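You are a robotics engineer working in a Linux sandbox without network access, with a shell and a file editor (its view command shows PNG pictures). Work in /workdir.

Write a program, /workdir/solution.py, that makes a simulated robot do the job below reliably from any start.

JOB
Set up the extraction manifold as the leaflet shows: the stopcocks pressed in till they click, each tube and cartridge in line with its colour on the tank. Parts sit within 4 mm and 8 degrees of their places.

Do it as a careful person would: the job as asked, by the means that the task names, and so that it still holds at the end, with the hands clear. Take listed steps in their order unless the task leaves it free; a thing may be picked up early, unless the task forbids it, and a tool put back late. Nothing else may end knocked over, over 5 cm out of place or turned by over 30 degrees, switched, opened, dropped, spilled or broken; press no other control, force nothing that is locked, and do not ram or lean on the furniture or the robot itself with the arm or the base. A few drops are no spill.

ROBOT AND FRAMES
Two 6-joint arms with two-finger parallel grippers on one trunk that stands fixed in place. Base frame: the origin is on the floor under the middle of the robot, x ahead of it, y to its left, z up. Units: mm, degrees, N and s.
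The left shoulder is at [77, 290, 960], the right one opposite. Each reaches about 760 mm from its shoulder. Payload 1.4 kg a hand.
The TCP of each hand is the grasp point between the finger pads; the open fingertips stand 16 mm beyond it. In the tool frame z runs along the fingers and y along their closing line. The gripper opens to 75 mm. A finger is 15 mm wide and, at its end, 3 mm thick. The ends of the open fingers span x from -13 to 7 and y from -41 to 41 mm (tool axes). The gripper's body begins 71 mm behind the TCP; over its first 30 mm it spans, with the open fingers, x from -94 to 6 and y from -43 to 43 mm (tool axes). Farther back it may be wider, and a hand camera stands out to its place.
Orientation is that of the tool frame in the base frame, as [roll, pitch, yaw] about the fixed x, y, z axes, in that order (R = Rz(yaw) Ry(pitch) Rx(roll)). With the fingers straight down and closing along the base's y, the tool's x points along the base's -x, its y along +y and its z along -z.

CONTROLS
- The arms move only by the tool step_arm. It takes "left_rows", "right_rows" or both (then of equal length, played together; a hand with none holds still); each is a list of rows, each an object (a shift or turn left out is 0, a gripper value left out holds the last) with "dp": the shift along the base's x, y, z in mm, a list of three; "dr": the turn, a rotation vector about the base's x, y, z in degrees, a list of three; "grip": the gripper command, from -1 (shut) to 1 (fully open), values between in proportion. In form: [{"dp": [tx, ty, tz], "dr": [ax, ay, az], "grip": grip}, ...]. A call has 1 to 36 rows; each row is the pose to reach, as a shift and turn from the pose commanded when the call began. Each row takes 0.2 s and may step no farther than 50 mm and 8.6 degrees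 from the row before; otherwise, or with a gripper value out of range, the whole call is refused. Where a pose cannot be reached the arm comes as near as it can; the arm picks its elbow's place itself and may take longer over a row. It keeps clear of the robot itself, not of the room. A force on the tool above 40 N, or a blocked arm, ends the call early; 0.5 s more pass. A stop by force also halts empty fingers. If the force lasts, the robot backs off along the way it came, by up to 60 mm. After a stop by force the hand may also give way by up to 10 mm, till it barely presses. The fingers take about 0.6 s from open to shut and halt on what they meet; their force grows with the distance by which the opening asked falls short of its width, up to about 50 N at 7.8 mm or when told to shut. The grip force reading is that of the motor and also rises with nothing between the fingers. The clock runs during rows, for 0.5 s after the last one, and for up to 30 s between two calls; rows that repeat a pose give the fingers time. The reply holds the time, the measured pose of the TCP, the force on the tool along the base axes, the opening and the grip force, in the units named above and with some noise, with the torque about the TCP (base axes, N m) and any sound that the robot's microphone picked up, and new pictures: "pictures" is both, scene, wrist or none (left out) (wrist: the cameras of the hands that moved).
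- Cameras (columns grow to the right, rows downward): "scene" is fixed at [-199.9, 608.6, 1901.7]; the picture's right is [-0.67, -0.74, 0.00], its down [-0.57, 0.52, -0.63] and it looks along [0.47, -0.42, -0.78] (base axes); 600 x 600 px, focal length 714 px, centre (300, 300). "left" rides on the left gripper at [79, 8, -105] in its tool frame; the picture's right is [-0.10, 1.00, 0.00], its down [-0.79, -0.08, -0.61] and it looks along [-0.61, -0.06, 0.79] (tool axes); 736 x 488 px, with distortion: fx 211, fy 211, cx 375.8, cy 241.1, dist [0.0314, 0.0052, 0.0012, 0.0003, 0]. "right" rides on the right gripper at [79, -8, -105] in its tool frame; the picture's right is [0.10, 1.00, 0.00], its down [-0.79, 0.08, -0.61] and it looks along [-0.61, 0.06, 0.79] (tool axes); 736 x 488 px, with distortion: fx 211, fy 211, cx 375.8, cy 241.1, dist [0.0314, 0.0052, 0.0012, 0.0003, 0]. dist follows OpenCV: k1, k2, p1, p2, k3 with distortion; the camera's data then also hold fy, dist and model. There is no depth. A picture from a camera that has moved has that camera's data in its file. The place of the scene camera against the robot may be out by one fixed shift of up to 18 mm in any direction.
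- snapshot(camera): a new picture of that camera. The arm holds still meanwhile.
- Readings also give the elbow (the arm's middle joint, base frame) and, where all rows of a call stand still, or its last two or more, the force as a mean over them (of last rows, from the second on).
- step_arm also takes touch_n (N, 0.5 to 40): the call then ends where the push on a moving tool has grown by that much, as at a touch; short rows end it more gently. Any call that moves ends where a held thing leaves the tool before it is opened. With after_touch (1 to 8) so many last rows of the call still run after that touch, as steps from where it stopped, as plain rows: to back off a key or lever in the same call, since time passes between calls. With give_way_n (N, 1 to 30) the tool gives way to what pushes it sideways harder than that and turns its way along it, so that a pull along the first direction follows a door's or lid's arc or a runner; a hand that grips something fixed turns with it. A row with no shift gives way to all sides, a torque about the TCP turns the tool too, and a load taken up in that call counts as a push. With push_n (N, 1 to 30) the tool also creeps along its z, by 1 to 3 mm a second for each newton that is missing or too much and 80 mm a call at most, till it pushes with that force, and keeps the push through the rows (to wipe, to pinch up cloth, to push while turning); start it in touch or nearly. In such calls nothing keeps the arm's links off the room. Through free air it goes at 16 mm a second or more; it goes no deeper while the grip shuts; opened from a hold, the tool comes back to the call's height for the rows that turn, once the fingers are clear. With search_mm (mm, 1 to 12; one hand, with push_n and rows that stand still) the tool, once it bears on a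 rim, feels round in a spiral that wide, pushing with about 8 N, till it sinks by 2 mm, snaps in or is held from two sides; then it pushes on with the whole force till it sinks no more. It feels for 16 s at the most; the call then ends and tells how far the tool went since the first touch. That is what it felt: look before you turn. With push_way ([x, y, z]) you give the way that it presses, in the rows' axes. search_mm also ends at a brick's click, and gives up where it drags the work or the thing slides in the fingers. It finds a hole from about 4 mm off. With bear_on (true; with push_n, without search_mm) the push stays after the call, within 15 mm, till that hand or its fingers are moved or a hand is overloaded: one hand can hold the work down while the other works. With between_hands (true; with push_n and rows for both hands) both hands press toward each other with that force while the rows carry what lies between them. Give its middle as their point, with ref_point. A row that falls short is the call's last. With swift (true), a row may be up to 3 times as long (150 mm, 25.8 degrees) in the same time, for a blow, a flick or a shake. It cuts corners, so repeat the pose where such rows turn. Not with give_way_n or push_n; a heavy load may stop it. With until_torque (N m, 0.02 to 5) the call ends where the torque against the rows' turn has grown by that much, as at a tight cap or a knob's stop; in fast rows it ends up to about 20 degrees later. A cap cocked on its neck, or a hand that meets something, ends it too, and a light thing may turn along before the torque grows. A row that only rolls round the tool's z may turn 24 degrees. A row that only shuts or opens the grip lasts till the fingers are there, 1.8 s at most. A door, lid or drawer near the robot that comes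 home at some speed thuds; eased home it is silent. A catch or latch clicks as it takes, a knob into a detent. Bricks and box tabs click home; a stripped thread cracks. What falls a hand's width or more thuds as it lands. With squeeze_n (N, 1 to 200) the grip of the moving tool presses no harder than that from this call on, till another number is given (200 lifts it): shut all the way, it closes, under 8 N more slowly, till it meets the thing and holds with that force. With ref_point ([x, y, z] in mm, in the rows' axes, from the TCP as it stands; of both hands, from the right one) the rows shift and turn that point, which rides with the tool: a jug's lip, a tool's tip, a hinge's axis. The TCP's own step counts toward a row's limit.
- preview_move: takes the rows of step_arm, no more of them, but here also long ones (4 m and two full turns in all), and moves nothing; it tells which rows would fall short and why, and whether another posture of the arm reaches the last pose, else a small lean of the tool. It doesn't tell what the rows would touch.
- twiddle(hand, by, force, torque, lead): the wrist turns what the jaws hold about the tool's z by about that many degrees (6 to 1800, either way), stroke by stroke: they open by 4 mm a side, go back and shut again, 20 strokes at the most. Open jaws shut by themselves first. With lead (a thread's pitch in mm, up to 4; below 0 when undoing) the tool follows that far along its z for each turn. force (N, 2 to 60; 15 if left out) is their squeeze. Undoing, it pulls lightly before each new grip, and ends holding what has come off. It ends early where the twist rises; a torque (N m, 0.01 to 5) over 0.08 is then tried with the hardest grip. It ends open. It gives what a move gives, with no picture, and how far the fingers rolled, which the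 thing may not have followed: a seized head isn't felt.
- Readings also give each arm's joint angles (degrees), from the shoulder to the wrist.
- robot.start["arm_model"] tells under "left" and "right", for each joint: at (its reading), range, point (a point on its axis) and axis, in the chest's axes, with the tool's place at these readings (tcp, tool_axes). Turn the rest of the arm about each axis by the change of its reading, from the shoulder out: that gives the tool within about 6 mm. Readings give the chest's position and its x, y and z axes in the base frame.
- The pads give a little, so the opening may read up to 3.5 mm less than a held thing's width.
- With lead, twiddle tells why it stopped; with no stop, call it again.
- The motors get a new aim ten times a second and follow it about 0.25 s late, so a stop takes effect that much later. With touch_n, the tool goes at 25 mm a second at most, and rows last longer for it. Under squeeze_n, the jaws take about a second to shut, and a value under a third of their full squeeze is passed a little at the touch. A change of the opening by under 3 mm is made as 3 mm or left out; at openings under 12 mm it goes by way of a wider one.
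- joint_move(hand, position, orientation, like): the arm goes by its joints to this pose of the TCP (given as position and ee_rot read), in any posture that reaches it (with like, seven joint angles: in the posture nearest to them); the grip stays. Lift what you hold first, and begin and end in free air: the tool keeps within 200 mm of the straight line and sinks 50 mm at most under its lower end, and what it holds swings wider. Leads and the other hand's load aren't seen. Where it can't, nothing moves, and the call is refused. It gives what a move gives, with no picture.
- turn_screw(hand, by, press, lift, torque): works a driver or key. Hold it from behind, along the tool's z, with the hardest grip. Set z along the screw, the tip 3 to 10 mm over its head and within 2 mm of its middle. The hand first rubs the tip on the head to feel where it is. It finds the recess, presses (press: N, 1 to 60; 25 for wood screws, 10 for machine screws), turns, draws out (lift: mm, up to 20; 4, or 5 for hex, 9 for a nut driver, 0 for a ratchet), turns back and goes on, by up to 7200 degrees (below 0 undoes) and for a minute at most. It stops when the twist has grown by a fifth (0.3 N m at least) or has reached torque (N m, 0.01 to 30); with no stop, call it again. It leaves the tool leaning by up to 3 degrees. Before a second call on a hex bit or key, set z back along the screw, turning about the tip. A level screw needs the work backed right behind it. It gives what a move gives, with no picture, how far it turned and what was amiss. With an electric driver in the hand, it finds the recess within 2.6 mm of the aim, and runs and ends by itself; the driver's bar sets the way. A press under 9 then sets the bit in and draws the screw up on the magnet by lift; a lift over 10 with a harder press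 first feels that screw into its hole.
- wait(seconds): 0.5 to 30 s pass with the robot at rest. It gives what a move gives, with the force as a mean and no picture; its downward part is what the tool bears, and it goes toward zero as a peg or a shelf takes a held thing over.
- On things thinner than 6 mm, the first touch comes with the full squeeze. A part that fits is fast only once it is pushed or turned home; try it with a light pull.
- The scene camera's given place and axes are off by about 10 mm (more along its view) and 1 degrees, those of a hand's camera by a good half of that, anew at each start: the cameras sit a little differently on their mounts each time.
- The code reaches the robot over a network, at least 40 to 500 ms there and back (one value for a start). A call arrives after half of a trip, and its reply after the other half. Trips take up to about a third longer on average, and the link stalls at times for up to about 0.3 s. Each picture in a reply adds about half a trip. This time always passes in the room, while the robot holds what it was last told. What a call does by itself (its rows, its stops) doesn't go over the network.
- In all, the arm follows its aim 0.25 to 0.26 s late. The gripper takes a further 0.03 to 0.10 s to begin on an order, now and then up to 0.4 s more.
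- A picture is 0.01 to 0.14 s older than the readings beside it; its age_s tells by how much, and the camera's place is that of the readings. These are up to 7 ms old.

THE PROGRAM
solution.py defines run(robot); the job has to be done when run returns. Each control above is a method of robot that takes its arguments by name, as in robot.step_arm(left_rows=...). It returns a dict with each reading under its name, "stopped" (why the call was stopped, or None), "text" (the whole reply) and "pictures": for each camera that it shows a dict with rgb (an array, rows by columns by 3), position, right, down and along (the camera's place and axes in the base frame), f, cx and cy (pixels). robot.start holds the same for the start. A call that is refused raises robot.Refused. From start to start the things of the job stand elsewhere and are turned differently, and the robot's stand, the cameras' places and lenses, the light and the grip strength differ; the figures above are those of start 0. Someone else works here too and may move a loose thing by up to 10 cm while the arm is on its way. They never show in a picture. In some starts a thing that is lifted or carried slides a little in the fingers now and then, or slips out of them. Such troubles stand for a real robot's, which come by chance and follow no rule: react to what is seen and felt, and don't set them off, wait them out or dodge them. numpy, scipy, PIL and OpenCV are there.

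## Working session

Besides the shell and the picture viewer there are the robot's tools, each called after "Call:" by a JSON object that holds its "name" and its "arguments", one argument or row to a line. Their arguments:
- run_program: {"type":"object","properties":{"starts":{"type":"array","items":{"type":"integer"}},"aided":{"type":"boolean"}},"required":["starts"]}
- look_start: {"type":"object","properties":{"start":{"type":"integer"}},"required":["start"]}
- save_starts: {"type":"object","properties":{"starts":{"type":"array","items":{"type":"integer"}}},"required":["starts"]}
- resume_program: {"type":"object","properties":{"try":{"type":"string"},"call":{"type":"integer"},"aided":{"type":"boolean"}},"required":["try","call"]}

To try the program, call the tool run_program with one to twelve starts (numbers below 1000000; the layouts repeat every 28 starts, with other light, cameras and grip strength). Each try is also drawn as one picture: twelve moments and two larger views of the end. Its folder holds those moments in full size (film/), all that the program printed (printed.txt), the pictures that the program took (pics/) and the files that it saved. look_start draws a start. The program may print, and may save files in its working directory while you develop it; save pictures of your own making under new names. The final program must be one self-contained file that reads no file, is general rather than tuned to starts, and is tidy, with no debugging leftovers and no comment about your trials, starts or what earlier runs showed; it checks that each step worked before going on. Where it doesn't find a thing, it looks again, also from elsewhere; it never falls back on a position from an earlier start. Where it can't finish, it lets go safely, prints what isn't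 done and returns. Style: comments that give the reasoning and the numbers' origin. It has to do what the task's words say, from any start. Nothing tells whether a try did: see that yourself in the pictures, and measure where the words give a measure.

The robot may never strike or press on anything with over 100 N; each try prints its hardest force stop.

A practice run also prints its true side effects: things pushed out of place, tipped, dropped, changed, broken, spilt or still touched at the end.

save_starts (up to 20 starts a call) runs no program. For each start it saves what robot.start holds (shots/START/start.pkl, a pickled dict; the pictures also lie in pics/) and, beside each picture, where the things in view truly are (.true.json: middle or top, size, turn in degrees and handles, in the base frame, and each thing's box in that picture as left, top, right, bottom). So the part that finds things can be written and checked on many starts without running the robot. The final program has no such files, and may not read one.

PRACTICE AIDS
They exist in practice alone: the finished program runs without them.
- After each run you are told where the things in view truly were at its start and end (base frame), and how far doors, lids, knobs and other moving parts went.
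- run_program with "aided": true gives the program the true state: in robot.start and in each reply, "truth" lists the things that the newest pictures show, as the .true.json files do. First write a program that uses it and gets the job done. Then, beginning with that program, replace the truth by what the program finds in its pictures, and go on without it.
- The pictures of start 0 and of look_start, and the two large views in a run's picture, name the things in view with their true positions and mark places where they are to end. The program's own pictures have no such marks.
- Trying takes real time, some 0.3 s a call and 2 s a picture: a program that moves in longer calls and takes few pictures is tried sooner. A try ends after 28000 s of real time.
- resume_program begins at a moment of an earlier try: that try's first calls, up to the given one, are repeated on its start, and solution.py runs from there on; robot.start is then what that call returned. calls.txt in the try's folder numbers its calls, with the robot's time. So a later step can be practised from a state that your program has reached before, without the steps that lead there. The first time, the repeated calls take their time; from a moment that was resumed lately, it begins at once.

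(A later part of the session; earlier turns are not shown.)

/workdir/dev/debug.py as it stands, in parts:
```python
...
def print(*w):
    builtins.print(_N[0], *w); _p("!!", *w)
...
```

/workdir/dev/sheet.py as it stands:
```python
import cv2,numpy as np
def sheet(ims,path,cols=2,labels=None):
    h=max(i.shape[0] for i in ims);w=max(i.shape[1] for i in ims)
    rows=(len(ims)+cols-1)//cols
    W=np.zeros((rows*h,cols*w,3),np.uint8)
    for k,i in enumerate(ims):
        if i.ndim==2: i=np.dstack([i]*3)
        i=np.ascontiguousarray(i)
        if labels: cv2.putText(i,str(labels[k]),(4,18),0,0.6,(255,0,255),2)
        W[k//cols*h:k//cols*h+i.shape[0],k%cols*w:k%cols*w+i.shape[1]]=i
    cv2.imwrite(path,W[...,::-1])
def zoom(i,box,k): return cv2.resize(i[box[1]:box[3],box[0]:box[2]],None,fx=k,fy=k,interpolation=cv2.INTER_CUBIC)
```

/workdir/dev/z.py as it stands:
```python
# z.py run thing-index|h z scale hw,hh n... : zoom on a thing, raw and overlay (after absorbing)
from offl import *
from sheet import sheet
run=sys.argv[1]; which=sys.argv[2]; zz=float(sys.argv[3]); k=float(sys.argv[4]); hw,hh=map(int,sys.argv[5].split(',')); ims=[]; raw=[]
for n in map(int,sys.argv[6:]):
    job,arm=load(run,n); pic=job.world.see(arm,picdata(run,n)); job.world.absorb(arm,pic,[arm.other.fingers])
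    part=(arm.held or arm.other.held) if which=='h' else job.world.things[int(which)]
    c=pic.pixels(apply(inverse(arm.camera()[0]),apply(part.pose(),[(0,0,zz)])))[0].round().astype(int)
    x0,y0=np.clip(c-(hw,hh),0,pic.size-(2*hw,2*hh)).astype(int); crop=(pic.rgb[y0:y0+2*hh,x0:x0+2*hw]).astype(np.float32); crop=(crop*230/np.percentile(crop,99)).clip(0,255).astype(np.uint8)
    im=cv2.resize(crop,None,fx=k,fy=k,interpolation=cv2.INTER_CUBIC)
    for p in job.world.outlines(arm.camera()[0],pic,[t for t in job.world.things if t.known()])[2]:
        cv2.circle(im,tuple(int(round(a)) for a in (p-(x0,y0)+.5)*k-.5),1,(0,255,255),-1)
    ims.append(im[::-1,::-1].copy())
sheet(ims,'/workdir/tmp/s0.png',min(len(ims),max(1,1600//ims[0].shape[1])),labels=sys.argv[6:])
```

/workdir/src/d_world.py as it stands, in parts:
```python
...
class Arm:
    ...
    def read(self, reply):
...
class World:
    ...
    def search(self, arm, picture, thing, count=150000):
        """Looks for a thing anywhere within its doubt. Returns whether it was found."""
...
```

View /workdir/tmp/s0.png

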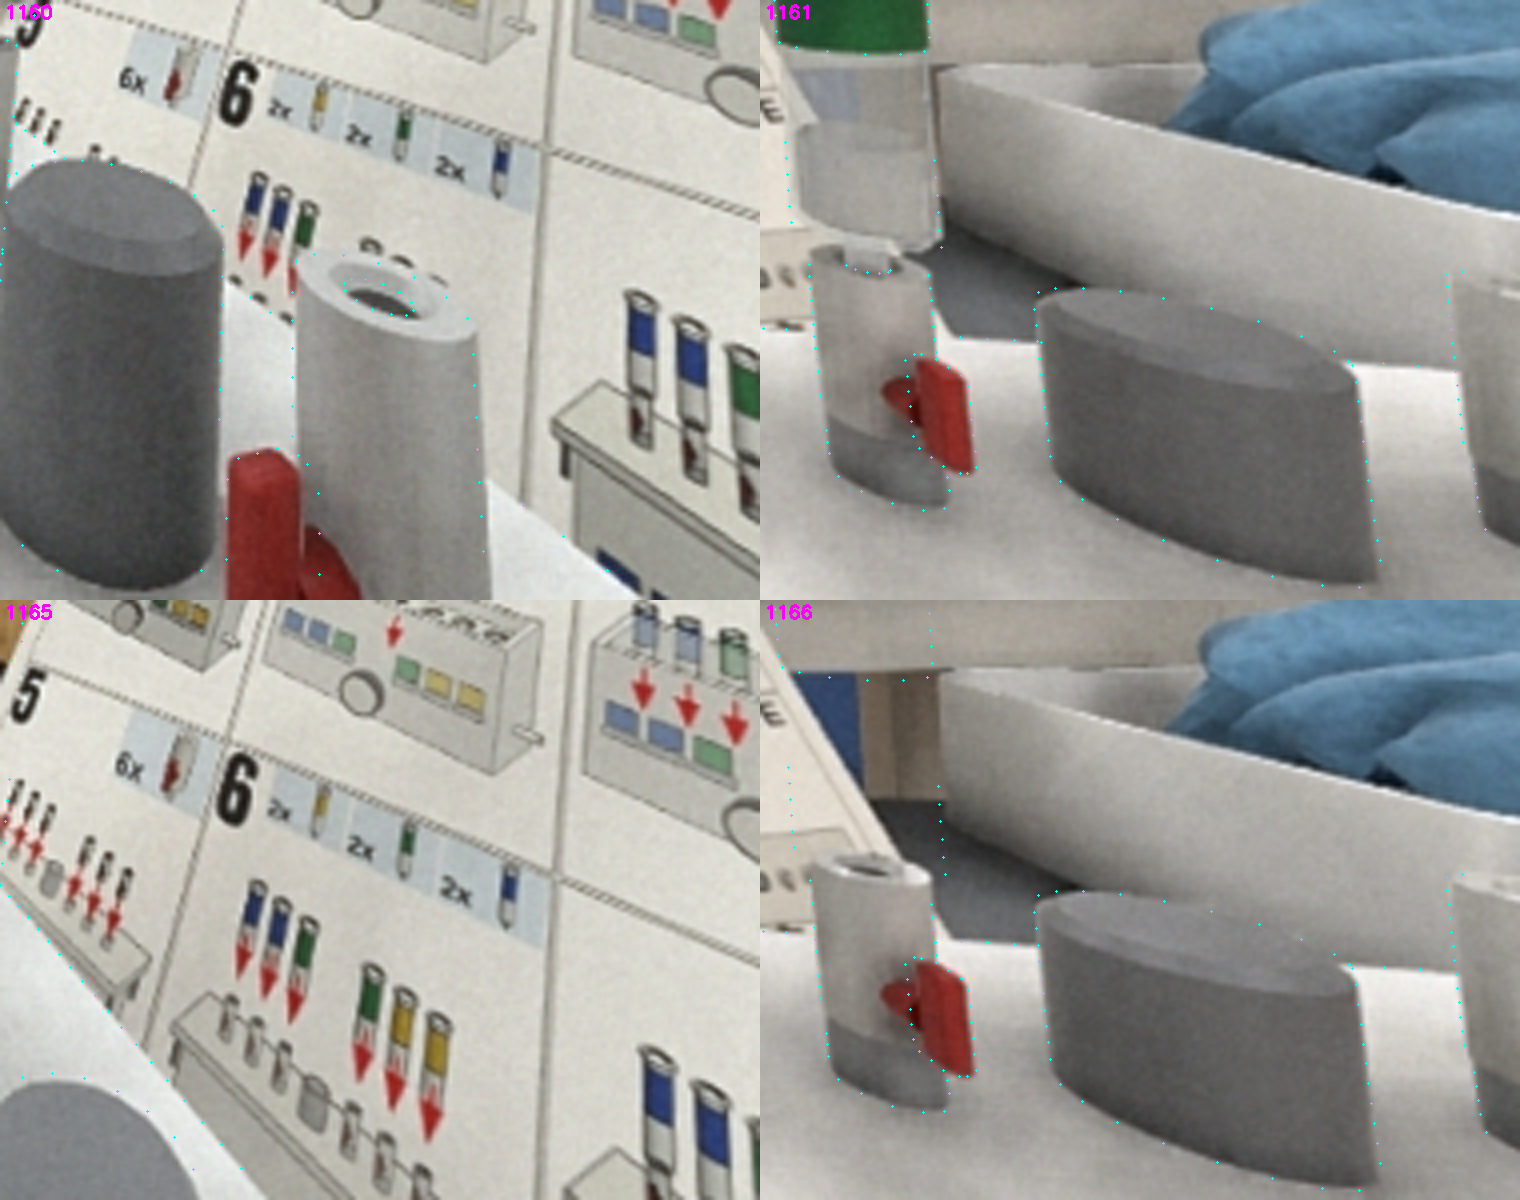

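```bash
cd /workdir; awk '$1>=690 && $1<=733' runs/020_start60/log.txt | cut -c1-200
```

```text
690     step r 10 [ -30.8 -230.2  -44.5] [ -0.4 -20.5 -12.5]  -> [496.1, -302.0, 909.3] F [2.7, 0.1, -0.5] w 33.5 0.0 
691     step r 2 [  2.7   0.9 -47.8] [-0.1 -0.5  0.3]  -> [500.4, -300.6, 864.5] F [0.1, 0.4, 1.8] w 33.5 0.1 
692   JUMP r scene [ 0. -2.  0.  0.  0.  0.]
692   look r jump [-0.3 -1.6  0.2] cartrB 0.91 rack 0.32 lid 0.90 tube 0.68 stopc 0.46 cartr 0.88 
693     step r 4 [-1.   0.7 -7.7] [-0.1  0.2  0.1]  -> [499.7, -300.2, 856.3] F [-1.0, -0.5, 0.5] w 33.5 0.1 
694     step r 3 [-0.6  0.2 -2.1] [ 0.1  0.1 -0.1]  -> [499.1, -299.3, 855.2] F [0.0, -0.4, 0.5] w 33.5 0.0 
695     step r 6 [ -0.5  -0.7 -31. ] [ 0.1  0.1 -0.2]  -> [498.3, -299.7, 824.1] F [0.9, -0.3, 2.2] w 33.5 0.1 
696   look r jump [-0.1 -0.1  0.4] cartrB 0.71 rack 0.44 lid 0.56 tube 0.35 stopc 0.67 cartr 0.93 
697     step r 3 [ 0.4 -0.5 -0.8] [ 0.  -0.1 -0.2]  -> [498.1, -300.8, 822.2] F [1.2, -0.2, 1.3] w 33.5 0.0 
698     step r 2 [0. 0. 0.] [0. 0. 0.]  -> [498.3, -300.6, 822.2] F [0.2, 2.0, 1.3] w 17.9 52.9 
699   JUMP r scene [0. 2. 0. 0. 0. 0.]
699   look r jump [-0.1  1.4 -0. ] cartrB 0.74 rack 0.44 lid 0.69 tube 0.57 stopc 0.67 cartr 0.91 
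699 * pick cartridge 17.9 [ 0.5 -0.9  1.2 -0.1  0.1 -0.1]
700     step l 7 [-30.6 148.8   3.3] [ 1.7 14.3 15. ]  -> [529.5, 241.6, 960.0] F [6.2, -0.8, 1.3] w 19.1 0.0 
700 * watch left [535.  226.3 965.4] (1, 21)
701     step r 8 [ 0.4 -0.1 45.3] [ 0. -0.  0.]  -> [499.3, -300.2, 866.9] F [-0.2, -0.2, -1.2] w 17.9 53.5 
702   look r jump [-0.2 -0.4 -0.6] cartrB 0.86 rack 0.14 lid 0.74 tube 0.50 stopc 0.59 cartr 1.00 cartr* 0.82 held [-0.   0.2  0.2  0.3 -0.2 -0. ]
703     step r 6 [  0.6  -0.3 132.6] [-0. -0.  0.]  -> [501.3, -301.4, 997.8] F [0.8, 0.4, -1.7] w 17.9 53.0 
704     step r 17 [ -5.7 414.8   6.4] [ 1.3  0.3 41.2]  -> [495.1, 113.8, 1007.3] F [-3.9, -3.9, -1.3] w 17.9 53.0 
705   look r jump [0.5 0.3 0.8] tube B 1.00 lid 0.90 stopc 0.75 cartr* 0.59 held [ 0.2  0.5 -0.1  0.2 -0.3  0. ]
706   JUMP l cartridge [-0.5  0.9  2.   0.   0.   0. ]
706   look l jump [-0.6 -0.  -0.8] tube B 1.00 rack 0.68 lid 0.93 stopc 0.55 cartr* 1.00 held [-0.4 -0.2  0.6  0.1 -0.4  0. ]
707     step r 5 [  0.1  -1.6 -13.3] [0.5 0.4 0.7]  -> [493.8, 111.1, 990.6] F [1.8, 3.0, -0.3] w 17.6 52.4 
708   look r jump [-0.8  1.  -0.8] tube B 1.00 lid 0.87 stopc 0.82 cartr* 0.48 held [ 0.6  0.3 -0.4  0.1 -0.3  0. ]
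709   look l jump [-0.1  0.  -0.1] tube B 1.00 rack 0.68 lid 0.92 stopc 0.59 cartr* 1.00 held [-0.1  0.1  0.   0.3  0.1 -0. ]
710     step r 4 [2.4 0.8 5. ] [ 0.8 -0.2 -0.3]  -> [496.5, 113.9, 998.4] F [-2.6, -1.0, -1.8] w 17.6 52.9 
711   look r jump [0.  0.4 0.7] tube B 1.00 lid 0.86 stopc 0.75 cartr* 0.57 held [ 0.3  0.2 -0.2 -0.   0.   0. ]
712   look l jump [-0.  -0.1 -0. ] tube B 1.00 rack 0.63 lid 0.93 stopc 0.55 cartr* 1.00 held [ 0.1 -0.2  0.1 -0.  -0.   0. ]
713     step r 3 [-0.6 -1.9 -3.6] [-0.2  0.5 -0.4]  -> [495.3, 110.9, 991.4] F [2.3, 2.7, 0.1] w 17.6 52.7 
714   look r jump [-0.4  0.7 -0.7] tube B 1.00 lid 0.87 stopc 0.77 cartr* 0.52 held [ 0.1  0.   0.2  0.  -0.  -0. ]
715   look l jump [-0.1 -0.  -0.1] tube B 1.00 rack 0.66 lid 0.93 stopc 0.55 cartr* 1.00 held [-0.1  0.2  0.   0.2  0.1 -0. ]
716     step r 3 [1.  1.1 4. ] [ 0.1 -0.1 -0.3]  -> [497.1, 112.5, 997.9] F [-1.9, -1.2, -0.5] w 17.6 52.4 
717   look r jump [ 0.  -0.   0.2] tube B 1.00 lid 0.86 stopc 0.80 cartr* 0.52 held [-0.1 -0.   0.3  0.  -0.  -0. ]
718   look l jump [-0.1 -0.  -0.1] tube B 1.00 rack 0.66 lid 0.93 stopc 0.55 cartr* 1.00 held [-0.   0.  -0.1 -0.1 -0.1  0. ]
719     step r 3 [-1.2 -0.5 -3. ] [-0.4  0.3 -0.2]  -> [496.0, 112.3, 997.0] F [-1.8, -1.6, 0.1] w 17.6 52.8 
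720     step r 3 [-0.1 -0.2 -2.5] [-0.1  0.   0. ]  -> [495.6, 111.5, 994.1] F [0.4, 0.5, 0.3] w 17.6 52.6 
721     step r 3 [ 0.2  0.6 -2.5] [-0.  -0.1  0. ]  -> [495.2, 111.7, 992.0] F [0.2, 0.0, 0.9] w 17.6 53.2 
722     step r 3 [ 0.5  0.6 -2.5] [ 0.  -0.1  0. ]  -> [495.4, 112.4, 990.2] F [-0.2, -0.4, 0.8] w 17.6 53.0 
723     step r 3 [ 0.3  0.2 -2.5] [ 0.  -0.1  0. ]  -> [495.5, 113.1, 986.9] F [1.0, 0.8, 1.8] w 17.6 52.9 
724     step r 3 [ 0.2 -0.2 -2.5] [ 0.  -0.2  0. ]  -> [495.5, 113.1, 982.6] F [2.4, 2.6, 1.2] w 17.6 53.3 
724 * lower cartridge 3.0 [-0.2  0.1  3.6 -0.1  0.1 -0.2] [2.4 2.4 1.1]
725   look r jump [ 0.5 -0.2  0. ] tube B 1.00 lid 0.88 stopc 0.77 cartr* 0.42 held [-0.1 -0.1 -0.4  0.  -0.   0. ]
726   look l jump [-0.2  0.  -0.2] tube B 1.00 rack 0.72 lid 0.93 stopc 0.59 cartr* 0.93 held [-0.   0.1  0.1  0.2  0.1 -0. ]
727     step r 3 [-0.1  0.4 -2.5] [-0.  0.  0.]  -> [495.1, 113.5, 980.6] F [1.6, 1.5, 0.5] w 17.6 53.2 
727 * lower cartridge 0.8 [-0.1 -0.1  1.2  0.  -0.1 -0.1] [2.2 1.4 0.7]
728     step r 2 [0. 0. 0.] [0. 0. 0.]  -> [496.2, 112.7, 980.7] F [0.5, 0.9, 0.2] w 25.7 0.0 
729     step r 7 [ 0.2 -0.7 40. ] [-0. -0.  0.]  -> [498.1, 113.0, 1023.6] F [-5.0, -3.3, -2.5] w 25.7 0.1 ('EXTRA', {'heard': 'thud'})
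729 * release lid [-0.4 -0.7 -1.  -0.1 -0.6  0.1] rack [ 0.3  1.  -0.5  0.1 -0.6 -1. ] real 2122 cpu 201
730   look r jump [-0.1  0.1  0.4] tube B 1.00 lid 0.87 stopc 0.73 cartr 0.00 
731   look l jump [-0.2 -0.  -0.3] tube B 1.00 rack 0.62 lid 0.92 stopc 0.59 cartr 0.00 
731 !! Setback: the cartridge is not where it should be
732     step r 22 [-118.6 -539.6  -17.7] [-11.1  18.7 -37.1]  -> [378.6, -428.0, 1002.6] F [-2.1, 1.5, -0.9] w 25.7 0.0 
733     step l 8 [-137.  -124.3    6.4] [ 1.2  0.1 -0.4]  -> [394.0, 115.0, 966.1] F [3.1, -1.5, 1.7] w 74.5 0.0 
```

```bash
cd /workdir; cat > dev/t24.py <<'E'
import re,sys,glob
for run in sys.argv[1:]:
    L=open('/workdir/runs/%s/log.txt'%run).read().split('\n'); last=None; out={}
    for i,l in enumerate(L):
        if '* pick' in l: last=l.split()[3]
        if '* release' in l:
            m=re.search(r'\[\s*(\S+)\s+(\S+)\s+([-\d.]+)',L[i-1]); v=[float(x) for x in m.groups()]
            out.setdefault(last,'' ); out[last]+='U' if v[2]>37 and abs(v[0])+abs(v[1])<4 else 'b'
    print(run,out)
E
python dev/t24.py $(cd runs; ls -d 020_* 016_* 013_*); grep -n '\* \|!!' runs/020_start65/log.txt | awk -F: '{print $2}' | awk '$1>=380 && $1<=700' | cut -c1-170
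```

```text
380   look r jump [-0.1 -0.1 -0. ] tank 0.67 rack 0.00 lid 0.89 stopc* 0.10 held [ 0. -0.  0.  0.  0.  0.]
387 * lower stopcock 3.0 [ 1.5 -0.8  3.2 -0.3 -0.5 -0.3] [ 2.6 -0.3  0.9]
388   look l jump [ 0.2  0.8 -0.4] tank 0.74 rack 0.24 lid 0.77 stopc* 0.50 cartr 0.44 held [ 0.   0.1 -0.4  0.2  0.3  0.3]
391   look l jump [-0.5  0.  -0.7] tank 0.75 rack 0.22 lid 0.77 stopc* 0.13 cartr 0.41 held [-0.1 -0.   0.1 -0.   0.1 -0. ]
392   look r jump [-0.  -0.1  0. ] tank 0.67 rack 0.11 lid 0.91 stopc* 0.75 held [  4.2   2.5  -1.    8.6 -12.6  -0.7]
394   look l jump [ 0.3  0.5 -0.2] tank 0.68 rack 0.33 lid 0.80 stopc* 0.55 cartr 0.50 held [ 0.5 -0.2  0.1 -0.  -0.   0.8]
395   look r jump [ 0.  -0.1  0. ] tank 0.61 rack 0.05 lid 0.90 stopc* 0.33 held [-0. -0.  0. -0.  0.  0.]
397   look l jump [-0.3  0.4  0.3] tank 0.71 rack 0.67 lid 0.75 stopc* 0.50 cartr 0.56 held [ 0.1  0.  -0.1 -0.1 -0.   0. ]
398   look r jump [ 0. -0. -0.] tank 0.61 rack 0.11 lid 0.90 stopc* 0.77 held [ 0.4  0.2  0.1  0.8 -1.  -0.4]
404 * lower stopcock 3.0 [ 1.9  1.3  3.1  0.2 -0.4 -0. ] [-0.3  0.4  1.1]
405   look l jump [ 0.4  0.5 -0.1] tank 0.76 rack 0.40 lid 0.78 stopc* 0.40 cartr 0.56 held [ 0.2 -0.1 -0.1  0.  -0.1  0.5]
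406   look r jump [-0.1  0.  -0.2] tank 0.61 rack 0.16 lid 0.88 stopc* 0.77 held [-0.3 -0.3  0.2 -0.2  0.  -0.3]
408   look l jump [-0.4  0.  -0.5] tank 0.82 rack 0.51 lid 0.79 stopc* 0.55 cartr 0.50 held [-0.   0.1  0.3  0.  -0.1  0.2]
409   look r jump [-0. -0.  0.] tank 0.61 rack 0.16 lid 0.88 stopc* 0.77 held [ 0.  -0.  -0.1 -0.1  0.1 -0. ]
411   look l jump [ 0.2  0.5 -0.7] tank 0.77 rack 0.39 lid 0.76 stopc* 0.60 cartr 0.44 held [-0.   0.1  0.3 -0.  -0.  -0.1]
412   look r jump [ 0. -0. -0.] tank 0.61 rack 0.05 lid 0.89 stopc* 0.75 held [-0.  -0.1  0.   0.  -0.1 -0.1]
419 * lower stopcock 3.0 [ 0.2 -0.8  8.3 -0.3 -0.  -0.1] [-6.7  1.6  0. ]
420   look l jump [0.1 0.  0. ] tank 0.72 rack 0.28 lid 0.78 stopc* 0.55 cartr 0.50 held [-0.1 -0.  -0.1 -0.   0.1  0.3]
421   look r jump [-0.1 -0.2 -0. ] tank 0.61 rack 0.05 lid 0.89 stopc* 0.77 held [ 0.2  0.1  0.2  0.6 -0.8 -0.2]
427 * press feel 9.4 [-5.6  0.5  0. ]
428   look l jump [-0.1  0.1 -0.1] tank 0.81 rack 0.22 lid 0.80 stopc* 0.60 cartr 0.50 held [-0.   0.   0.1  0.1 -0.1  0. ]
429   look r jump [-0.1 -0.2  0. ] tank 0.65 rack 0.00 lid 0.90 stopc* 0.75 held [ 0.  -0.   0.   0.1 -0.1 -0.1]
431   look l jump [ 0.   0.3 -0.2] tank 0.81 rack 0.51 lid 0.78 stopc* 0.57 cartr 0.50 held [-0.   0.1 -0.2  0.1 -0.1  0. ]
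432   look r jump [ 0.  -0.1 -0. ] tank 0.62 rack 0.00 lid 0.89 stopc* 0.77 held [ 0.1  0.  -0.   0.  -0.1 -0.1]
434   look l jump [-0.   0.4 -0.2] tank 0.79 rack 0.62 lid 0.79 stopc* 0.55 cartr 0.47 held [ 0.1 -0.1  0.2  0.1  0.   0.3]
435   look r jump [-0. -0. -0.] tank 0.62 rack 0.05 lid 0.89 stopc* 0.77 held [ 0.   0.  -0.  -0.1  0.  -0.1]
443 * lower stopcock 3.0 [-0.4 -1.   7.8 -0.4 -0.3 -0.1] [-6.6  1.8  4.3]
444   look l jump [0.1 0.2 0.6] tank 0.80 rack 0.61 lid 0.79 stopc* 0.65 cartr 0.41 held [-0.2 -0.1 -0.1 -0.4  0.8  0.1]
445   look r jump [-0.2 -0.1 -0. ] tank 0.62 rack 0.05 lid 0.89 stopc* 0.77 held [ 0.1  0.   0.1  0.4 -0.6 -0.2]
451 * press feel 12.1 [-4.5  1.7  3.9]
452   look l jump [0.  0.1 0.2] tank 0.78 rack 0.55 lid 0.77 stopc* 0.57 cartr 0.44 held [-0.2  0.  -0.1 -0.1  0.1  0.1]
453   look r jump [ 0.  -0.2  0.2] tank 0.62 rack 0.05 lid 0.89 stopc* 0.77 held [ 0.1  0.  -0.   0.2 -0.3 -0.1]
455   look l jump [-0.2  0.1 -0.5] tank 0.69 rack 0.57 lid 0.78 stopc* 0.57 cartr 0.47 held [-0.   0.   0.1  0.  -0.   0. ]
456   look r jump [ 0.  -0.1  0. ] tank 0.62 rack 0.06 lid 0.90 stopc* 0.77 held [ 0.3  0.2 -0.2  0.1 -0.2 -0. ]
458   look l jump [ 0.   0.2 -0.4] tank 0.71 rack 0.54 lid 0.79 stopc* 0.57 cartr 0.53 held [-0.   0.   0.1  0.   0.   0. ]
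459   look r jump [-0.  -0.1 -0.1] tank 0.62 rack 0.06 lid 0.88 stopc* 0.77 held [-0.1 -0.1  0.  -0.2  0.1 -0.1]
465 * lower stopcock 3.0 [ 0.  -0.1  8.4  0.4  0.   0.2] [-6.4  2.   2.6]
466   look l jump [0.  0.  0.1] tank 0.82 rack 0.35 lid 0.78 stopc* 0.62 cartr 0.53 held [-0.5  0.  -0.1 -0.4  0.6  0.2]
467   look r jump [-0.1 -0.3  0. ] tank 0.62 rack 0.06 lid 0.90 stopc* 0.77 held [-0.2 -0.1  0.1 -0.1  0.2 -0.2]
473 * press feel 10.3 [-2.7  2.1  4.4]
474   look l jump [ 0.3  0.3 -0.1] tank 0.79 rack 0.42 lid 0.73 stopc* 0.62 cartr 0.47 held [ 0.3  0.  -0.   0.2 -0.3  0.1]
475   look r jump [-0.  -0.2  0.1] tank 0.60 rack 0.06 lid 0.91 stopc* 0.75 held [-0.1 -0.   0.  -0.1  0.2 -0.1]
477   look l jump [-0.2 -0.1 -0.6] tank 0.91 rack 0.58 lid 0.79 stopc* 0.65 cartr 0.44 held [ 0.1 -0.1  0.4  0.   0.1  0.1]
478   look r jump [-0.  -0.2  0. ] tank 0.60 rack 0.06 lid 0.89 stopc* 0.77 held [ 0.3  0.2 -0.1  0.3 -0.4 -0.1]
480   look l jump [-0.4 -0.5  0.1] tank 0.76 rack 0.67 lid 0.80 stopc* 0.67 cartr 0.53 held [-0.  -0.  -0.2  0.  -0.  -0. ]
481   look r jump [-0.  -0.1 -0. ] tank 0.60 rack 0.06 lid 0.89 stopc* 0.77 held [ 0.1  0.1  0.   0.1 -0.1 -0.1]
483   look l jump [-0.4 -0.9  0.1] tank 0.67 rack 0.62 lid 0.79 stopc* 0.67 cartr 0.59 held [ 0.  -0.1  0.1  0.  -0.   0.1]
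484   look r jump [-0.  -0.1  0.1] tank 0.60 rack 0.06 lid 0.88 stopc* 0.77 held [ 0.1  0.1 -0.2 -0.1  0.1 -0. ]
491 * lower stopcock 3.0 [-0.2 -1.2  8.4 -0.6  0.1 -0.1] [-6.2  1.3  1.6]
492   look l jump [0.2 0.5 0.2] tank 0.79 rack 0.56 lid 0.79 stopc* 0.55 cartr 0.47 held [-0.2  0.1 -0.  -0.   0.   0.1]
493   look r jump [-0.  -0.3  0. ] tank 0.60 rack 0.06 lid 0.89 stopc* 0.77 held [-0.2 -0.1  0.  -0.2  0.2 -0.1]
499 * press feel 9.6 [1.1 1.2 5. ]
500   look l jump [-0.1  0.  -0. ] tank 0.82 rack 0.60 lid 0.78 stopc* 0.62 cartr 0.44 held [ 0.6  0.2  0.1  0.7 -1.2  0. ]
501   look r jump [-0.  -0.1  0. ] tank 0.60 rack 0.06 lid 0.90 stopc* 0.77 held [-0.2 -0.2  0.  -0.4  0.5 -0.1]
505   look l jump [-0.3  0.1 -1.1] lid 0.85 stopc* 0.50 cartr 0.23 held [ 0.   0.   0.4  0.   0.  -0. ]
508 * watch right [ 298.  -366.5  917.2] (-14, 20)
509   look l jump [-0.6 -0.9 -0.5] cartrB 0.77 rack 0.17 lid 0.80 stopc* 0.57 stopc 0.68 cartr 0.84 held [ 0.  -0.  -0.2 -0.  -0.1 -0.1]
510   look r jump [ 0.6  0.2 -0.1] cartrB 0.70 stopc* 0.85 stopc 0.82 cartr 0.80 held [-0.5 -0.3  0.2 -0.4  0.5 -0.1]
512   look l jump [0.5 0.2 0. ] cartrB 0.78 rack 0.11 lid 0.80 stopc* 0.52 stopc 0.64 cartr 0.64 held [-0.1 -0.  -0.6 -0.1  0.1  0. ]
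513   look r jump [0.1 0.1 0.1] cartrB 0.64 stopc* 0.85 stopc 0.86 cartr 0.77 held [-0.2 -0.1  0.1 -0.2  0.3 -0.1]
526 * lower stopcock 3.0 [ 1.3 -1.7  7.6 -0.3 -0.6 -0.1] [-2.   3.7  5.2]
527   look l jump [0.6 0.4 0.6] cartrB 0.62 rack 0.33 lid 0.17 stopc* 0.52 stopc 0.59 cartr 0.96 held [-0.5 -0.1  0.1 -0.7  0.9  0.2]
528   look r jump [0.  0.2 0.1] cartrB 0.47 lid 0.53 stopc* 0.92 stopc 0.85 cartr 0.81 held [-0.4 -0.2 -0.1 -0.9  1.2  0.1]
530   look l jump [-1.4 -0.2 -2.2] cartrB 0.82 rack 0.15 lid 0.47 stopc* 0.50 stopc 0.64 cartr 0.95 held [ 0.2 -0.1  0.3  0.1 -0.1  0.2]
531   look r jump [ 0.1  0.1 -0. ] cartrB 0.59 stopc* 1.00 stopc 0.86 cartr 0.79 held [-0.   0.  -0.  -0.3  0.4  0. ]
533   look l jump [ 1.1  0.9 -0.2] cartrB 0.83 rack 0.18 lid 0.68 stopc* 0.52 stopc 0.59 cartr 0.79 held [-0.  -0.  -0.3  0.1 -0.1  0.2]
534   look r jump [-0.   0.1 -0. ] cartrB 0.65 stopc* 0.83 stopc 0.86 cartr 0.79 held [ 0.1  0.1 -0.  -0.1  0.1 -0. ]
536   look l jump [-0.5 -0.2 -0.5] cartrB 0.84 rack 0.12 lid 1.00 stopc* 0.55 stopc 0.64 cartr 0.73 held [ 0.  -0.   0.2  0.1  0.1  0.1]
537   look r jump [0.1 0.  0. ] cartrB 0.66 stopc* 0.83 stopc 0.82 cartr 0.76 held [-0.2 -0.2  0.1 -0.   0.1 -0.1]
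551 * lower stopcock 3.0 [ 2.8 -2.9  8.4 -0.9 -1.  -0.1] [-1.4  1.5  1.5]
552   look l jump [-0.8 -0.5  0.1] cartrB 0.54 rack 0.25 lid 0.15 stopc* 0.57 stopc 0.55 cartr 1.00 held [-0.8 -0.4 -0.5 -1.   1.9  0.2]
553   look r jump [0.1 0.  0.1] cartrB 0.48 lid 0.58 stopc* 0.92 stopc 0.82 cartr 0.84 held [-0.1 -0.1 -0.1 -0.3  0.4  0.1]
555   look l jump [ 0.4  0.7 -1.4] cartrB 0.92 rack 0.12 lid 0.65 stopc* 0.55 stopc 0.64 cartr 0.73 held [ 0.1 -0.1  0.1  0.1 -0.1  0.1]
556   look r jump [ 0.   0.1 -0. ] cartrB 0.64 stopc* 1.00 stopc 0.85 cartr 0.79 held [ 0.1  0.1 -0.   0.1 -0.1  0. ]
558   look l jump [-0.6 -0.  -0.1] cartrB 0.85 rack 0.09 lid 0.70 stopc* 0.50 stopc 0.64 cartr 0.69 held [ 0.1 -0.1  0.   0.   0.2 -0.2]
559   look r jump [0.  0.1 0. ] cartrB 0.68 stopc* 0.75 stopc 0.77 cartr 0.76 held [ 0.3  0.2 -0.1  0.2 -0.2  0. ]
561   look l jump [-0.7 -0.4 -0.1] cartrB 0.81 rack 0.13 lid 0.86 stopc* 0.50 stopc 0.64 cartr 0.76 held [-0.1  0.   0.4  0.   0.1 -0.1]
562   look r jump [ 0.1  0.1 -0. ] cartrB 0.66 stopc* 0.75 stopc 0.85 cartr 0.77 held [ 0.   0.   0.   0.1 -0.1  0. ]
564   look l jump [0.8 0.3 0.4] cartrB 0.85 rack 0.10 lid 0.77 stopc* 0.50 stopc 0.59 cartr 0.73 held [ 0.1 -0.1 -0.3  0.   0.1 -0.2]
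565   look r jump [ 0.  0. -0.] cartrB 0.66 stopc* 0.75 stopc 0.82 cartr 0.80 held [-0.  -0.   0.1  0.   0.  -0. ]
578 * lower stopcock 3.0 [ 2.3 -3.   8.  -0.9 -0.8  0.2] [-0.4  0.9  2.5]
579   look l jump [ 0.8  0.6 -0.2] rack 0.33 lid 0.05 stopc* 0.55 stopc 0.59 cartr 0.89 held [-0.4 -0.2 -0.1 -0.6  1.1 -0.1]
580   look r jump [0.  0.1 0.1] cartrB 0.50 lid 0.69 stopc* 0.92 stopc 0.91 cartr 0.84 held [ 0.5  0.2  0.1  0.9 -1.2 -0.1]
582   look l jump [-0.1  0.3 -1.3] cartrB 0.94 rack 0.22 lid 0.70 stopc* 0.50 stopc 0.64 cartr 0.78 held [-0.1  0.1  0.1  0.  -0.   0. ]
583   look r jump [0. 0. 0.] cartrB 0.65 lid 0.60 stopc* 1.00 stopc 0.86 cartr 0.79 held [-0.3 -0.1  0.1 -0.2  0.3  0.1]
585   look l jump [ 0.3  0.1 -0.3] cartrB 0.85 rack 0.03 lid 0.64 stopc* 0.50 stopc 0.64 cartr 0.73 held [-0.2  0.1 -0.2 -0.  -0.1 -0. ]
586   look r jump [ 0.   0.1 -0. ] cartrB 0.68 stopc* 0.75 stopc 0.77 cartr 0.74 held [-0.   0.   0.  -0.   0.1  0. ]
599 * lower stopcock 3.0 [ 2.1 -2.3  7.6 -0.7 -0.6 -0.2] [-1.7  2.5  1. ]
600   look l jump [-0.9 -0.5  0.2] rack 0.33 lid 0.00 stopc* 0.59 stopc 0.59 cartr 0.94 held [-0.6 -0.3 -0.3 -0.8  1.7  0.1]
601   look r jump [0.1 0.1 0. ] cartrB 0.52 lid 0.65 stopc* 0.92 stopc 0.82 cartr 0.82 held [ 0.   0.  -0.  -0.1  0.1  0.1]
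603   look l jump [-0.7 -0.1 -1.4] cartrB 0.94 rack 0.12 lid 0.55 stopc* 0.53 stopc 0.68 cartr 0.76 held [-0.   0.   0.3  0.   0.   0.1]
604   look r jump [0.  0.  0.1] cartrB 0.65 stopc* 0.75 stopc 0.77 cartr 0.76 held [ 0.3  0.1  0.1  0.7 -0.8 -0. ]
606   look l jump [ 0.2  0.2 -0.2] cartrB 0.86 rack 0.09 lid 0.57 stopc* 0.50 stopc 0.59 cartr 0.73 held [ 0. -0. -0.  0. -0. -0.]
607   look r jump [-0. -0.  0.] cartrB 0.72 stopc* 0.75 stopc 0.77 cartr 0.75 held [ 0.2  0.1 -0.   0.  -0.   0.1]
609   look l jump [-0.1  0.1  0.4] cartrB 0.87 rack 0.10 lid 0.91 stopc* 0.50 stopc 0.59 cartr 0.69 held [ 0.1 -0.1  0.1  0.  -0.   0.1]
610   look r jump [0. 0. 0.] cartrB 0.69 stopc* 0.75 stopc 0.77 cartr 0.75 held [ 0.2  0.1  0.   0.3 -0.4 -0.1]
625 * lower stopcock 3.0 [ 1.9 -3.2  7.6 -1.  -0.6 -0.1] [ 1.  -1.7  3. ]
626   look l jump [0.6 0.5 0.3] rack 0.00 lid 0.00 stopc* 0.59 stopc 0.59 cartr 0.96 held [-0.8 -0.3 -0.4 -1.1  2.1 -0.2]
627   look r jump [0.  0.  0.1] cartrB 0.50 lid 0.53 stopc* 0.92 stopc 0.86 cartr 0.81 held [-0.3 -0.1 -0.1 -0.5  0.8  0.2]
629   look l jump [-0.3  0.2 -1.4] cartrB 0.90 rack 0.12 lid 0.52 stopc* 0.53 stopc 0.64 cartr 0.79 held [ 0.  -0.   0.2  0.1 -0.1  0.2]
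630   look r jump [ 0.  0. -0.] cartrB 0.64 lid 0.73 stopc* 1.00 stopc 0.82 cartr 0.75 held [ 0.1  0.   0.1  0.2 -0.2  0. ]
632   look l jump [-0.8 -0.4 -0.3] cartrB 0.90 rack 0.13 lid 0.61 stopc* 0.53 stopc 0.64 cartr 0.78 held [-0.1  0.1 -0.4 -0.   0.2 -0.1]
633   look r jump [0. 0. 0.] cartrB 0.69 lid 0.45 stopc* 0.83 stopc 0.92 cartr 0.73 held [ 0.   0.  -0.  -0.   0.   0.1]
635   look l jump [-0.4  0.  -0.4] cartrB 0.87 rack 0.15 lid 0.41 stopc* 0.59 stopc 0.64 cartr 0.74 held [ 0.1 -0.   0.1  0.  -0.2  0.2]
636   look r jump [0.  0.1 0. ] cartrB 0.68 lid 0.55 stopc* 0.83 stopc 0.85 cartr 0.73 held [ 0.1  0.1 -0.  -0.   0.   0.1]
652 * lower stopcock 3.0 [ 1.7 -1.2  6.2 -0.2 -0.6  0.2] [-3.   3.6  8.4]
653   look l jump [-0.4  0.   1.2] rack 0.00 lid 0.14 stopc* 0.53 stopc 0.59 cartr 0.73 held [-0.4 -0.1 -0.1 -0.3  0.7  0.4]
654   look r jump [-0.1  0.3  0.2] cartrB 0.52 lid 0.66 stopc* 0.92 stopc 0.77 cartr 0.81 held [ 0.8  0.4  0.1  1.5 -2.1  0.1]
678 * lower stopcock 0.8 [ 2.9 -3.   5.9 -0.9 -1.2  0. ] [-2.4  2.6  7. ]
680 * release lid [-0.1 -0.8 -0.9 -0.3 -0.5 -0.1] rack [ 0.9 -0.6 -0.4 -0.  -0.5 -0.2] real 1852 cpu 158
680 !! Setback
680 * plan stopcock 15 left (60, 40) spin 0.0 fall 0 room [6.4 6.9] slack [70.9 47.7]
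683 !! Setback
686 * search r stopcock False [ 367.8 -182.3  751.9] -89.0
688 * search r stopcock False [ 367.9 -182.4  751.9] -89.0
690 * search r stopcock False [ 368.  -182.4  751.9] -89.0
692 * search r stopcock False [ 367.9 -182.4  751.8] -89.0
694 * search r stopcock False [ 367.9 -182.4  751.8] -89.0
696 * search r stopcock False [ 367.8 -182.5  751.8] -89.0
698 * search r stopcock False [ 367.8 -182.5  751.8] -89.0
700 * search r stopcock False [ 367.8 -182.5  751.8] -89.0Traceback (most recent call last):
  File "/workdir/dev/t24.py", line 3, in <module>
    L=open('/workdir/runs/%s/log.txt'%run).read().split('\n'); last=None; out={}
      ~~~~^^^^^^^^^^^^^^^^^^^^^^^^^^^^^^^^
FileNotFoundError: [Errno 2] No such file or directory: '/workdir/runs/013_start15/log.txt'
```

```bash
cd /workdir; python dev/t24.py $(cd runs; ls -d 020_* 016_*); awk '$1>=335 && $1<=398' runs/020_start65/log.txt | cut -c1-175 | grep -v "look r\|look l" | head -70
```

```text
016_start30 {'rack': 'b', 'tube': 'bUUbUb', 'lid': 'U', 'stopcock': 'UbbUUUUb', 'cartridge': 'UbUUUbUbU'}
016_start48 {'rack': 'b', 'tube': 'bbUUUU', 'lid': 'b', 'stopcock': 'UUbUbUbb'}
016_start53 {'rack': 'U', 'tube': 'UbbbUb', 'lid': 'U', 'stopcock': 'bbbUUUbU', 'cartridge': 'bbUUUb'}
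020_start58 {'rack': 'b', 'tube': 'bUbbbU', 'lid': 'U', 'stopcock': 'bUUUUUUU', 'cartridge': 'UbbUbb'}
020_start60 {'rack': 'b', 'tube': 'UUbUUU', 'lid': 'b', 'stopcock': 'UbbUbbU', 'cartridge': 'U'}
020_start62 {'rack': 'b', 'tube': 'bUUUbb', 'lid': 'U', 'stopcock': 'bbbUbbUb', 'cartridge': 'UUUbbb'}
020_start65 {'rack': 'U', 'tube': 'UUUUUU', 'lid': 'U', 'stopcock': 'U'}
020_start68 {'rack': 'U', 'tube': 'bUbUUUbb', 'lid': 'U', 'stopcock': 'UUUUbU', 'cartridge': 'UbU'}
020_start71 {'rack': 'U', 'tube': 'bbUbbU', 'lid': 'U', 'stopcock': 'UUUbbUb', 'cartridge': 'UbUbUb'}
020_start72 {'rack': 'b', 'tube': 'UbbUbU', 'lid': 'U', 'stopcock': 'UbUbUb', 'cartridge': 'bbUUUb'}
020_start73 {'rack': 'b', 'tube': 'UbUUUb', 'lid': 'b', 'stopcock': 'bUbbUbU', 'cartridge': 'bUbbUb'}
020_start74 {'rack': 'UU', 'tube': 'UbUbUb', 'lid': 'U', 'stopcock': 'bUbbUU', 'cartridge': 'bbUUbb'}
020_start76 {'rack': 'U', 'tube': 'bbbUUb', 'lid': 'b', 'stopcock': 'bbUbUbb', 'cartridge': 'bbbUUU'}
020_start77 {'rack': 'b', 'tube': 'UUUUUU', 'lid': 'U', 'stopcock': 'UUbUUU', 'cartridge': 'UUbUUb'}
020_start83 {'rack': 'b', 'tube': 'UUbbUU', 'lid': 'b', 'stopcock': 'UbUUbUU', 'cartridge': 'UUUbUb'}
335     step l 14 [ 132.5 -302.6   -0.5] [  0.   -2.1 -20.6]  -> [555.9, 57.0, 932.0] F [-5.9, 3.0, -4.6] w 23.2 58.3 
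338     step l 4 [-0.3  0.6 -8.1] [-0.4  0.6  0.5]  -> [554.7, 59.9, 924.7] F [0.0, -1.1, -2.4] w 23.2 59.1 
341     step l 3 [ 1.3 -1.8  0.2] [-0.4 -0.2  0.1]  -> [555.2, 58.4, 923.2] F [-3.3, 1.5, -4.5] w 23.2 60.3 
344     step l 3 [ 0.4 -0.8 -2.5] [-0.1 -0.1 -0.1]  -> [555.6, 57.6, 920.9] F [-3.1, 1.4, -3.4] w 23.2 58.9 
345     step l 3 [ 0.3 -0.4 -2.5] [-0.1 -0.1 -0.1]  -> [555.9, 57.8, 916.2] F [4.0, -2.3, -2.2] w 23.2 59.0 
346     step l 3 [-0.1 -0.5 -2.5] [-0.  -0.1 -0.1]  -> [555.6, 58.1, 913.9] F [3.0, -1.0, -2.5] w 23.2 59.2 
347     step l 3 [ 0.1 -0.7 -2.5] [-0.  -0.1 -0.1]  -> [555.8, 57.3, 913.0] F [1.3, -0.3, -2.0] w 23.2 58.9 
348     step l 3 [-0.1 -0.1 -2.5] [ 0.  -0.  -0.1]  -> [555.7, 57.3, 910.4] F [1.6, -0.6, -1.6] w 23.2 59.6 
349     step l 5 [ -0.   -0.2 -12. ] [ 0.  -0.  -0.1]  -> [555.5, 56.8, 899.2] F [-3.1, 2.4, -3.6] w 23.2 58.8 
350     step l 4 [ 0.1  0.2 -5.6] [ 0.1  0.  -0.1]  -> [555.7, 57.0, 895.1] F [0.1, 0.5, -1.3] w 23.2 58.6 
351     step l 3 [-0.1  0.  -2.5] [ 0.1  0.1 -0.1]  -> [555.9, 57.1, 892.4] F [0.3, -0.2, -2.1] w 23.2 59.6 
352     step l 3 [-0.2 -0.  -2.5] [ 0.1  0.1 -0.1]  -> [555.7, 57.1, 890.2] F [-0.5, -0.2, -2.1] w 23.2 58.8 
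352 * lower lid 3.0 [ 0.   0.   3.7 -0.1  0.1 -0.1] [ 0.6 -0.4 -2.1]
355     step l 3 [ 0.1  0.2 -2. ] [ 0.1 -0.   0. ]  -> [555.5, 58.0, 887.1] F [0.6, -0.3, -2.0] w 23.2 58.7 
355 * lower lid 0.8 [-0.1  0.5 -0.2 -0.1  0.1 -0.1] [ 1.6 -1.2 -1.6]
356     step l 2 [0. 0. 0.] [0. 0. 0.]  -> [562.4, 54.3, 891.8] F [1.1, -2.0, -0.4] w 31.2 0.1 
357     step l 7 [ 0.1  0.2 40.1] [-0. -0.  0.]  -> [562.7, 53.3, 930.9] F [1.0, -0.9, -1.9] w 31.2 0.0 
357 * release lid [0. 0. 0. 0. 0. 0.] rack [ 0.9 -0.5 -0.7 -0.  -0.4 -0.2] real 921 cpu 102
359 * plan stopcock 15 left (60, 40) spin 0.0 fall 0 room [6.4 6.9] slack [71.  46.4]
360     step r 17 [ -52.8 -393.6   19.8] [ -6.4  20.2 -28.6]  -> [366.5, -423.1, 996.2] F [-1.4, 1.9, -2.1] w 21.0 0.0 
361     step l 13 [-198.9 -223.2  -28.6] [ 1.7  1.2 -9.5]  -> [363.2, -169.0, 905.2] F [-1.9, 6.0, -1.1] w 26.2 0.1 
362     step l 4 [  0.1  -2.  -86.6] [ 0.2 -0.1  0.3]  -> [362.6, -170.2, 819.6] F [0.5, 0.3, 1.8] w 26.2 0.0 
364     step l 4 [ 1.3 -0.3 -5.8] [-0.1 -0.2  0.3]  -> [364.2, -170.8, 813.1] F [-0.8, 0.4, 0.9] w 26.2 0.1 
365     step l 6 [ -0.4  -0.2 -31. ] [-0.3 -0.1  0. ]  -> [365.7, -171.4, 783.1] F [0.2, -1.0, 1.1] w 26.2 0.0 
367     step l 3 [-1.2  0.2 -1.4] [ 0.  -0.1 -0.2]  -> [363.6, -171.0, 780.4] F [0.0, -0.5, 0.2] w 26.2 0.0 
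368     step l 2 [0. 0. 0.] [0. 0. 0.]  -> [362.5, -171.5, 779.3] F [-1.4, 4.4, -0.2] w 11.3 59.3 
369 * pick stopcock 11.3 [ 1.9  0.5  2.5 -0.9  0.9 15. ]
370     step l 8 [ 0.5  0.5 45.1] [-0.  0. -0.]  -> [363.5, -171.5, 821.6] F [-0.3, -0.2, -0.9] w 11.3 59.2 
372     step l 6 [  1.2   1.8 132.1] [-0.  0.  0.]  -> [364.5, -169.9, 954.4] F [-1.2, 3.2, -1.8] w 11.3 59.0 
373     step l 16 [215.1 316.   -4.6] [ -1.    1.1 -36.6]  -> [580.3, 147.3, 952.8] F [-6.2, 0.8, -0.8] w 11.3 59.2 
374     step l 2 [ -0.5  -1.  -30.4] [-0.1  0.1 -0.5]  -> [578.4, 146.6, 919.5] F [4.6, -0.7, 0.5] w 11.3 58.9 
375     step r 18 [183.1 406.2 -31.6] [  0.7 -21.2  -0. ]  -> [548.7, -17.4, 966.6] F [2.1, 1.9, 1.6] w 21.0 0.1 
375 * watch right [553.  -21.  966.2] (1, 50)
378     step l 3 [ 1.3 -1.9 -2.6] [-0.2 -0.5 -1. ]  -> [579.8, 144.7, 918.8] F [-1.2, 0.5, 0.0] w 11.3 59.0 
381     step l 3 [-0.3  0.1 -2.5] [ 0.   0.2 -0.1]  -> [579.7, 144.6, 916.7] F [-0.6, 0.1, -0.4] w 11.3 59.1 
382     step l 3 [-0.3  0.3 -2.5] [ 0.   0.1 -0.1]  -> [580.5, 144.4, 914.9] F [1.2, 0.5, 0.7] w 11.3 58.6 
383     step l 3 [-0.8  0.6 -2.5] [-0.   0.1 -0. ]  -> [578.6, 145.7, 910.0] F [-2.4, 0.3, -1.3] w 11.3 59.0 
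384     step l 3 [ 0.6 -0.2 -2.5] [ 0.  -0.1  0. ]  -> [579.6, 145.4, 909.8] F [-2.7, -0.4, 0.2] w 11.3 59.1 
385     step l 3 [-0.1  0.1 -2.5] [ 0.  -0.   0.1]  -> [580.2, 145.9, 907.8] F [-0.4, 0.1, 0.8] w 11.3 59.2 
386     step l 3 [-0.5 -0.2 -2.5] [ 0. -0.  0.]  -> [580.5, 145.0, 905.7] F [1.7, 0.5, 2.5] w 11.3 59.3 
387     step l 3 [-0.7  0.5 -2.5] [0.1 0.1 0.1]  -> [580.8, 145.1, 902.4] F [2.2, 0.0, 0.6] w 11.3 59.3 
387 * lower stopcock 3.0 [ 1.5 -0.8  3.2 -0.3 -0.5 -0.3] [ 2.6 -0.3  0.9]
389   JUMP r stopcock [ -5.8  -5.4   2.6 -11.7  12.4   0.3]
390     step l 3 [-0.  -0.  10.9] [-0.  0. -0.]  -> [579.6, 146.0, 909.8] F [-0.2, -0.3, -1.7] w 11.3 58.8 
392   JUMP r stopcock [  3.    2.6  -3.5   9.6 -10.2   0.2]
393     step l 4 [-0.3 -4.   5.8] [2.1 1.  0.5]  -> [579.5, 140.4, 920.1] F [-3.6, 0.7, -0.7] w 11.3 59.1 
396     step l 3 [-0.1  1.9 -4.4] [ 0.2  0.4 -0.3]  -> [579.1, 141.4, 914.6] F [-4.1, 0.2, -0.7] w 11.3 59.2 
```

```bash
cd /workdir/dev; export OMP_NUM_THREADS=1 OPENBLAS_NUM_THREADS=1; grep -n "pick stopcock" ../runs/020_start65/log.txt | head -2; python z.py 020_start65 h 12 3.5 55,62 379 380 388 389 392 395 444 445 2>&1 | tail -3
```

```text
469:369 * pick stopcock 11.3 [ 1.9  0.5  2.5 -0.9  0.9 15. ]
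```

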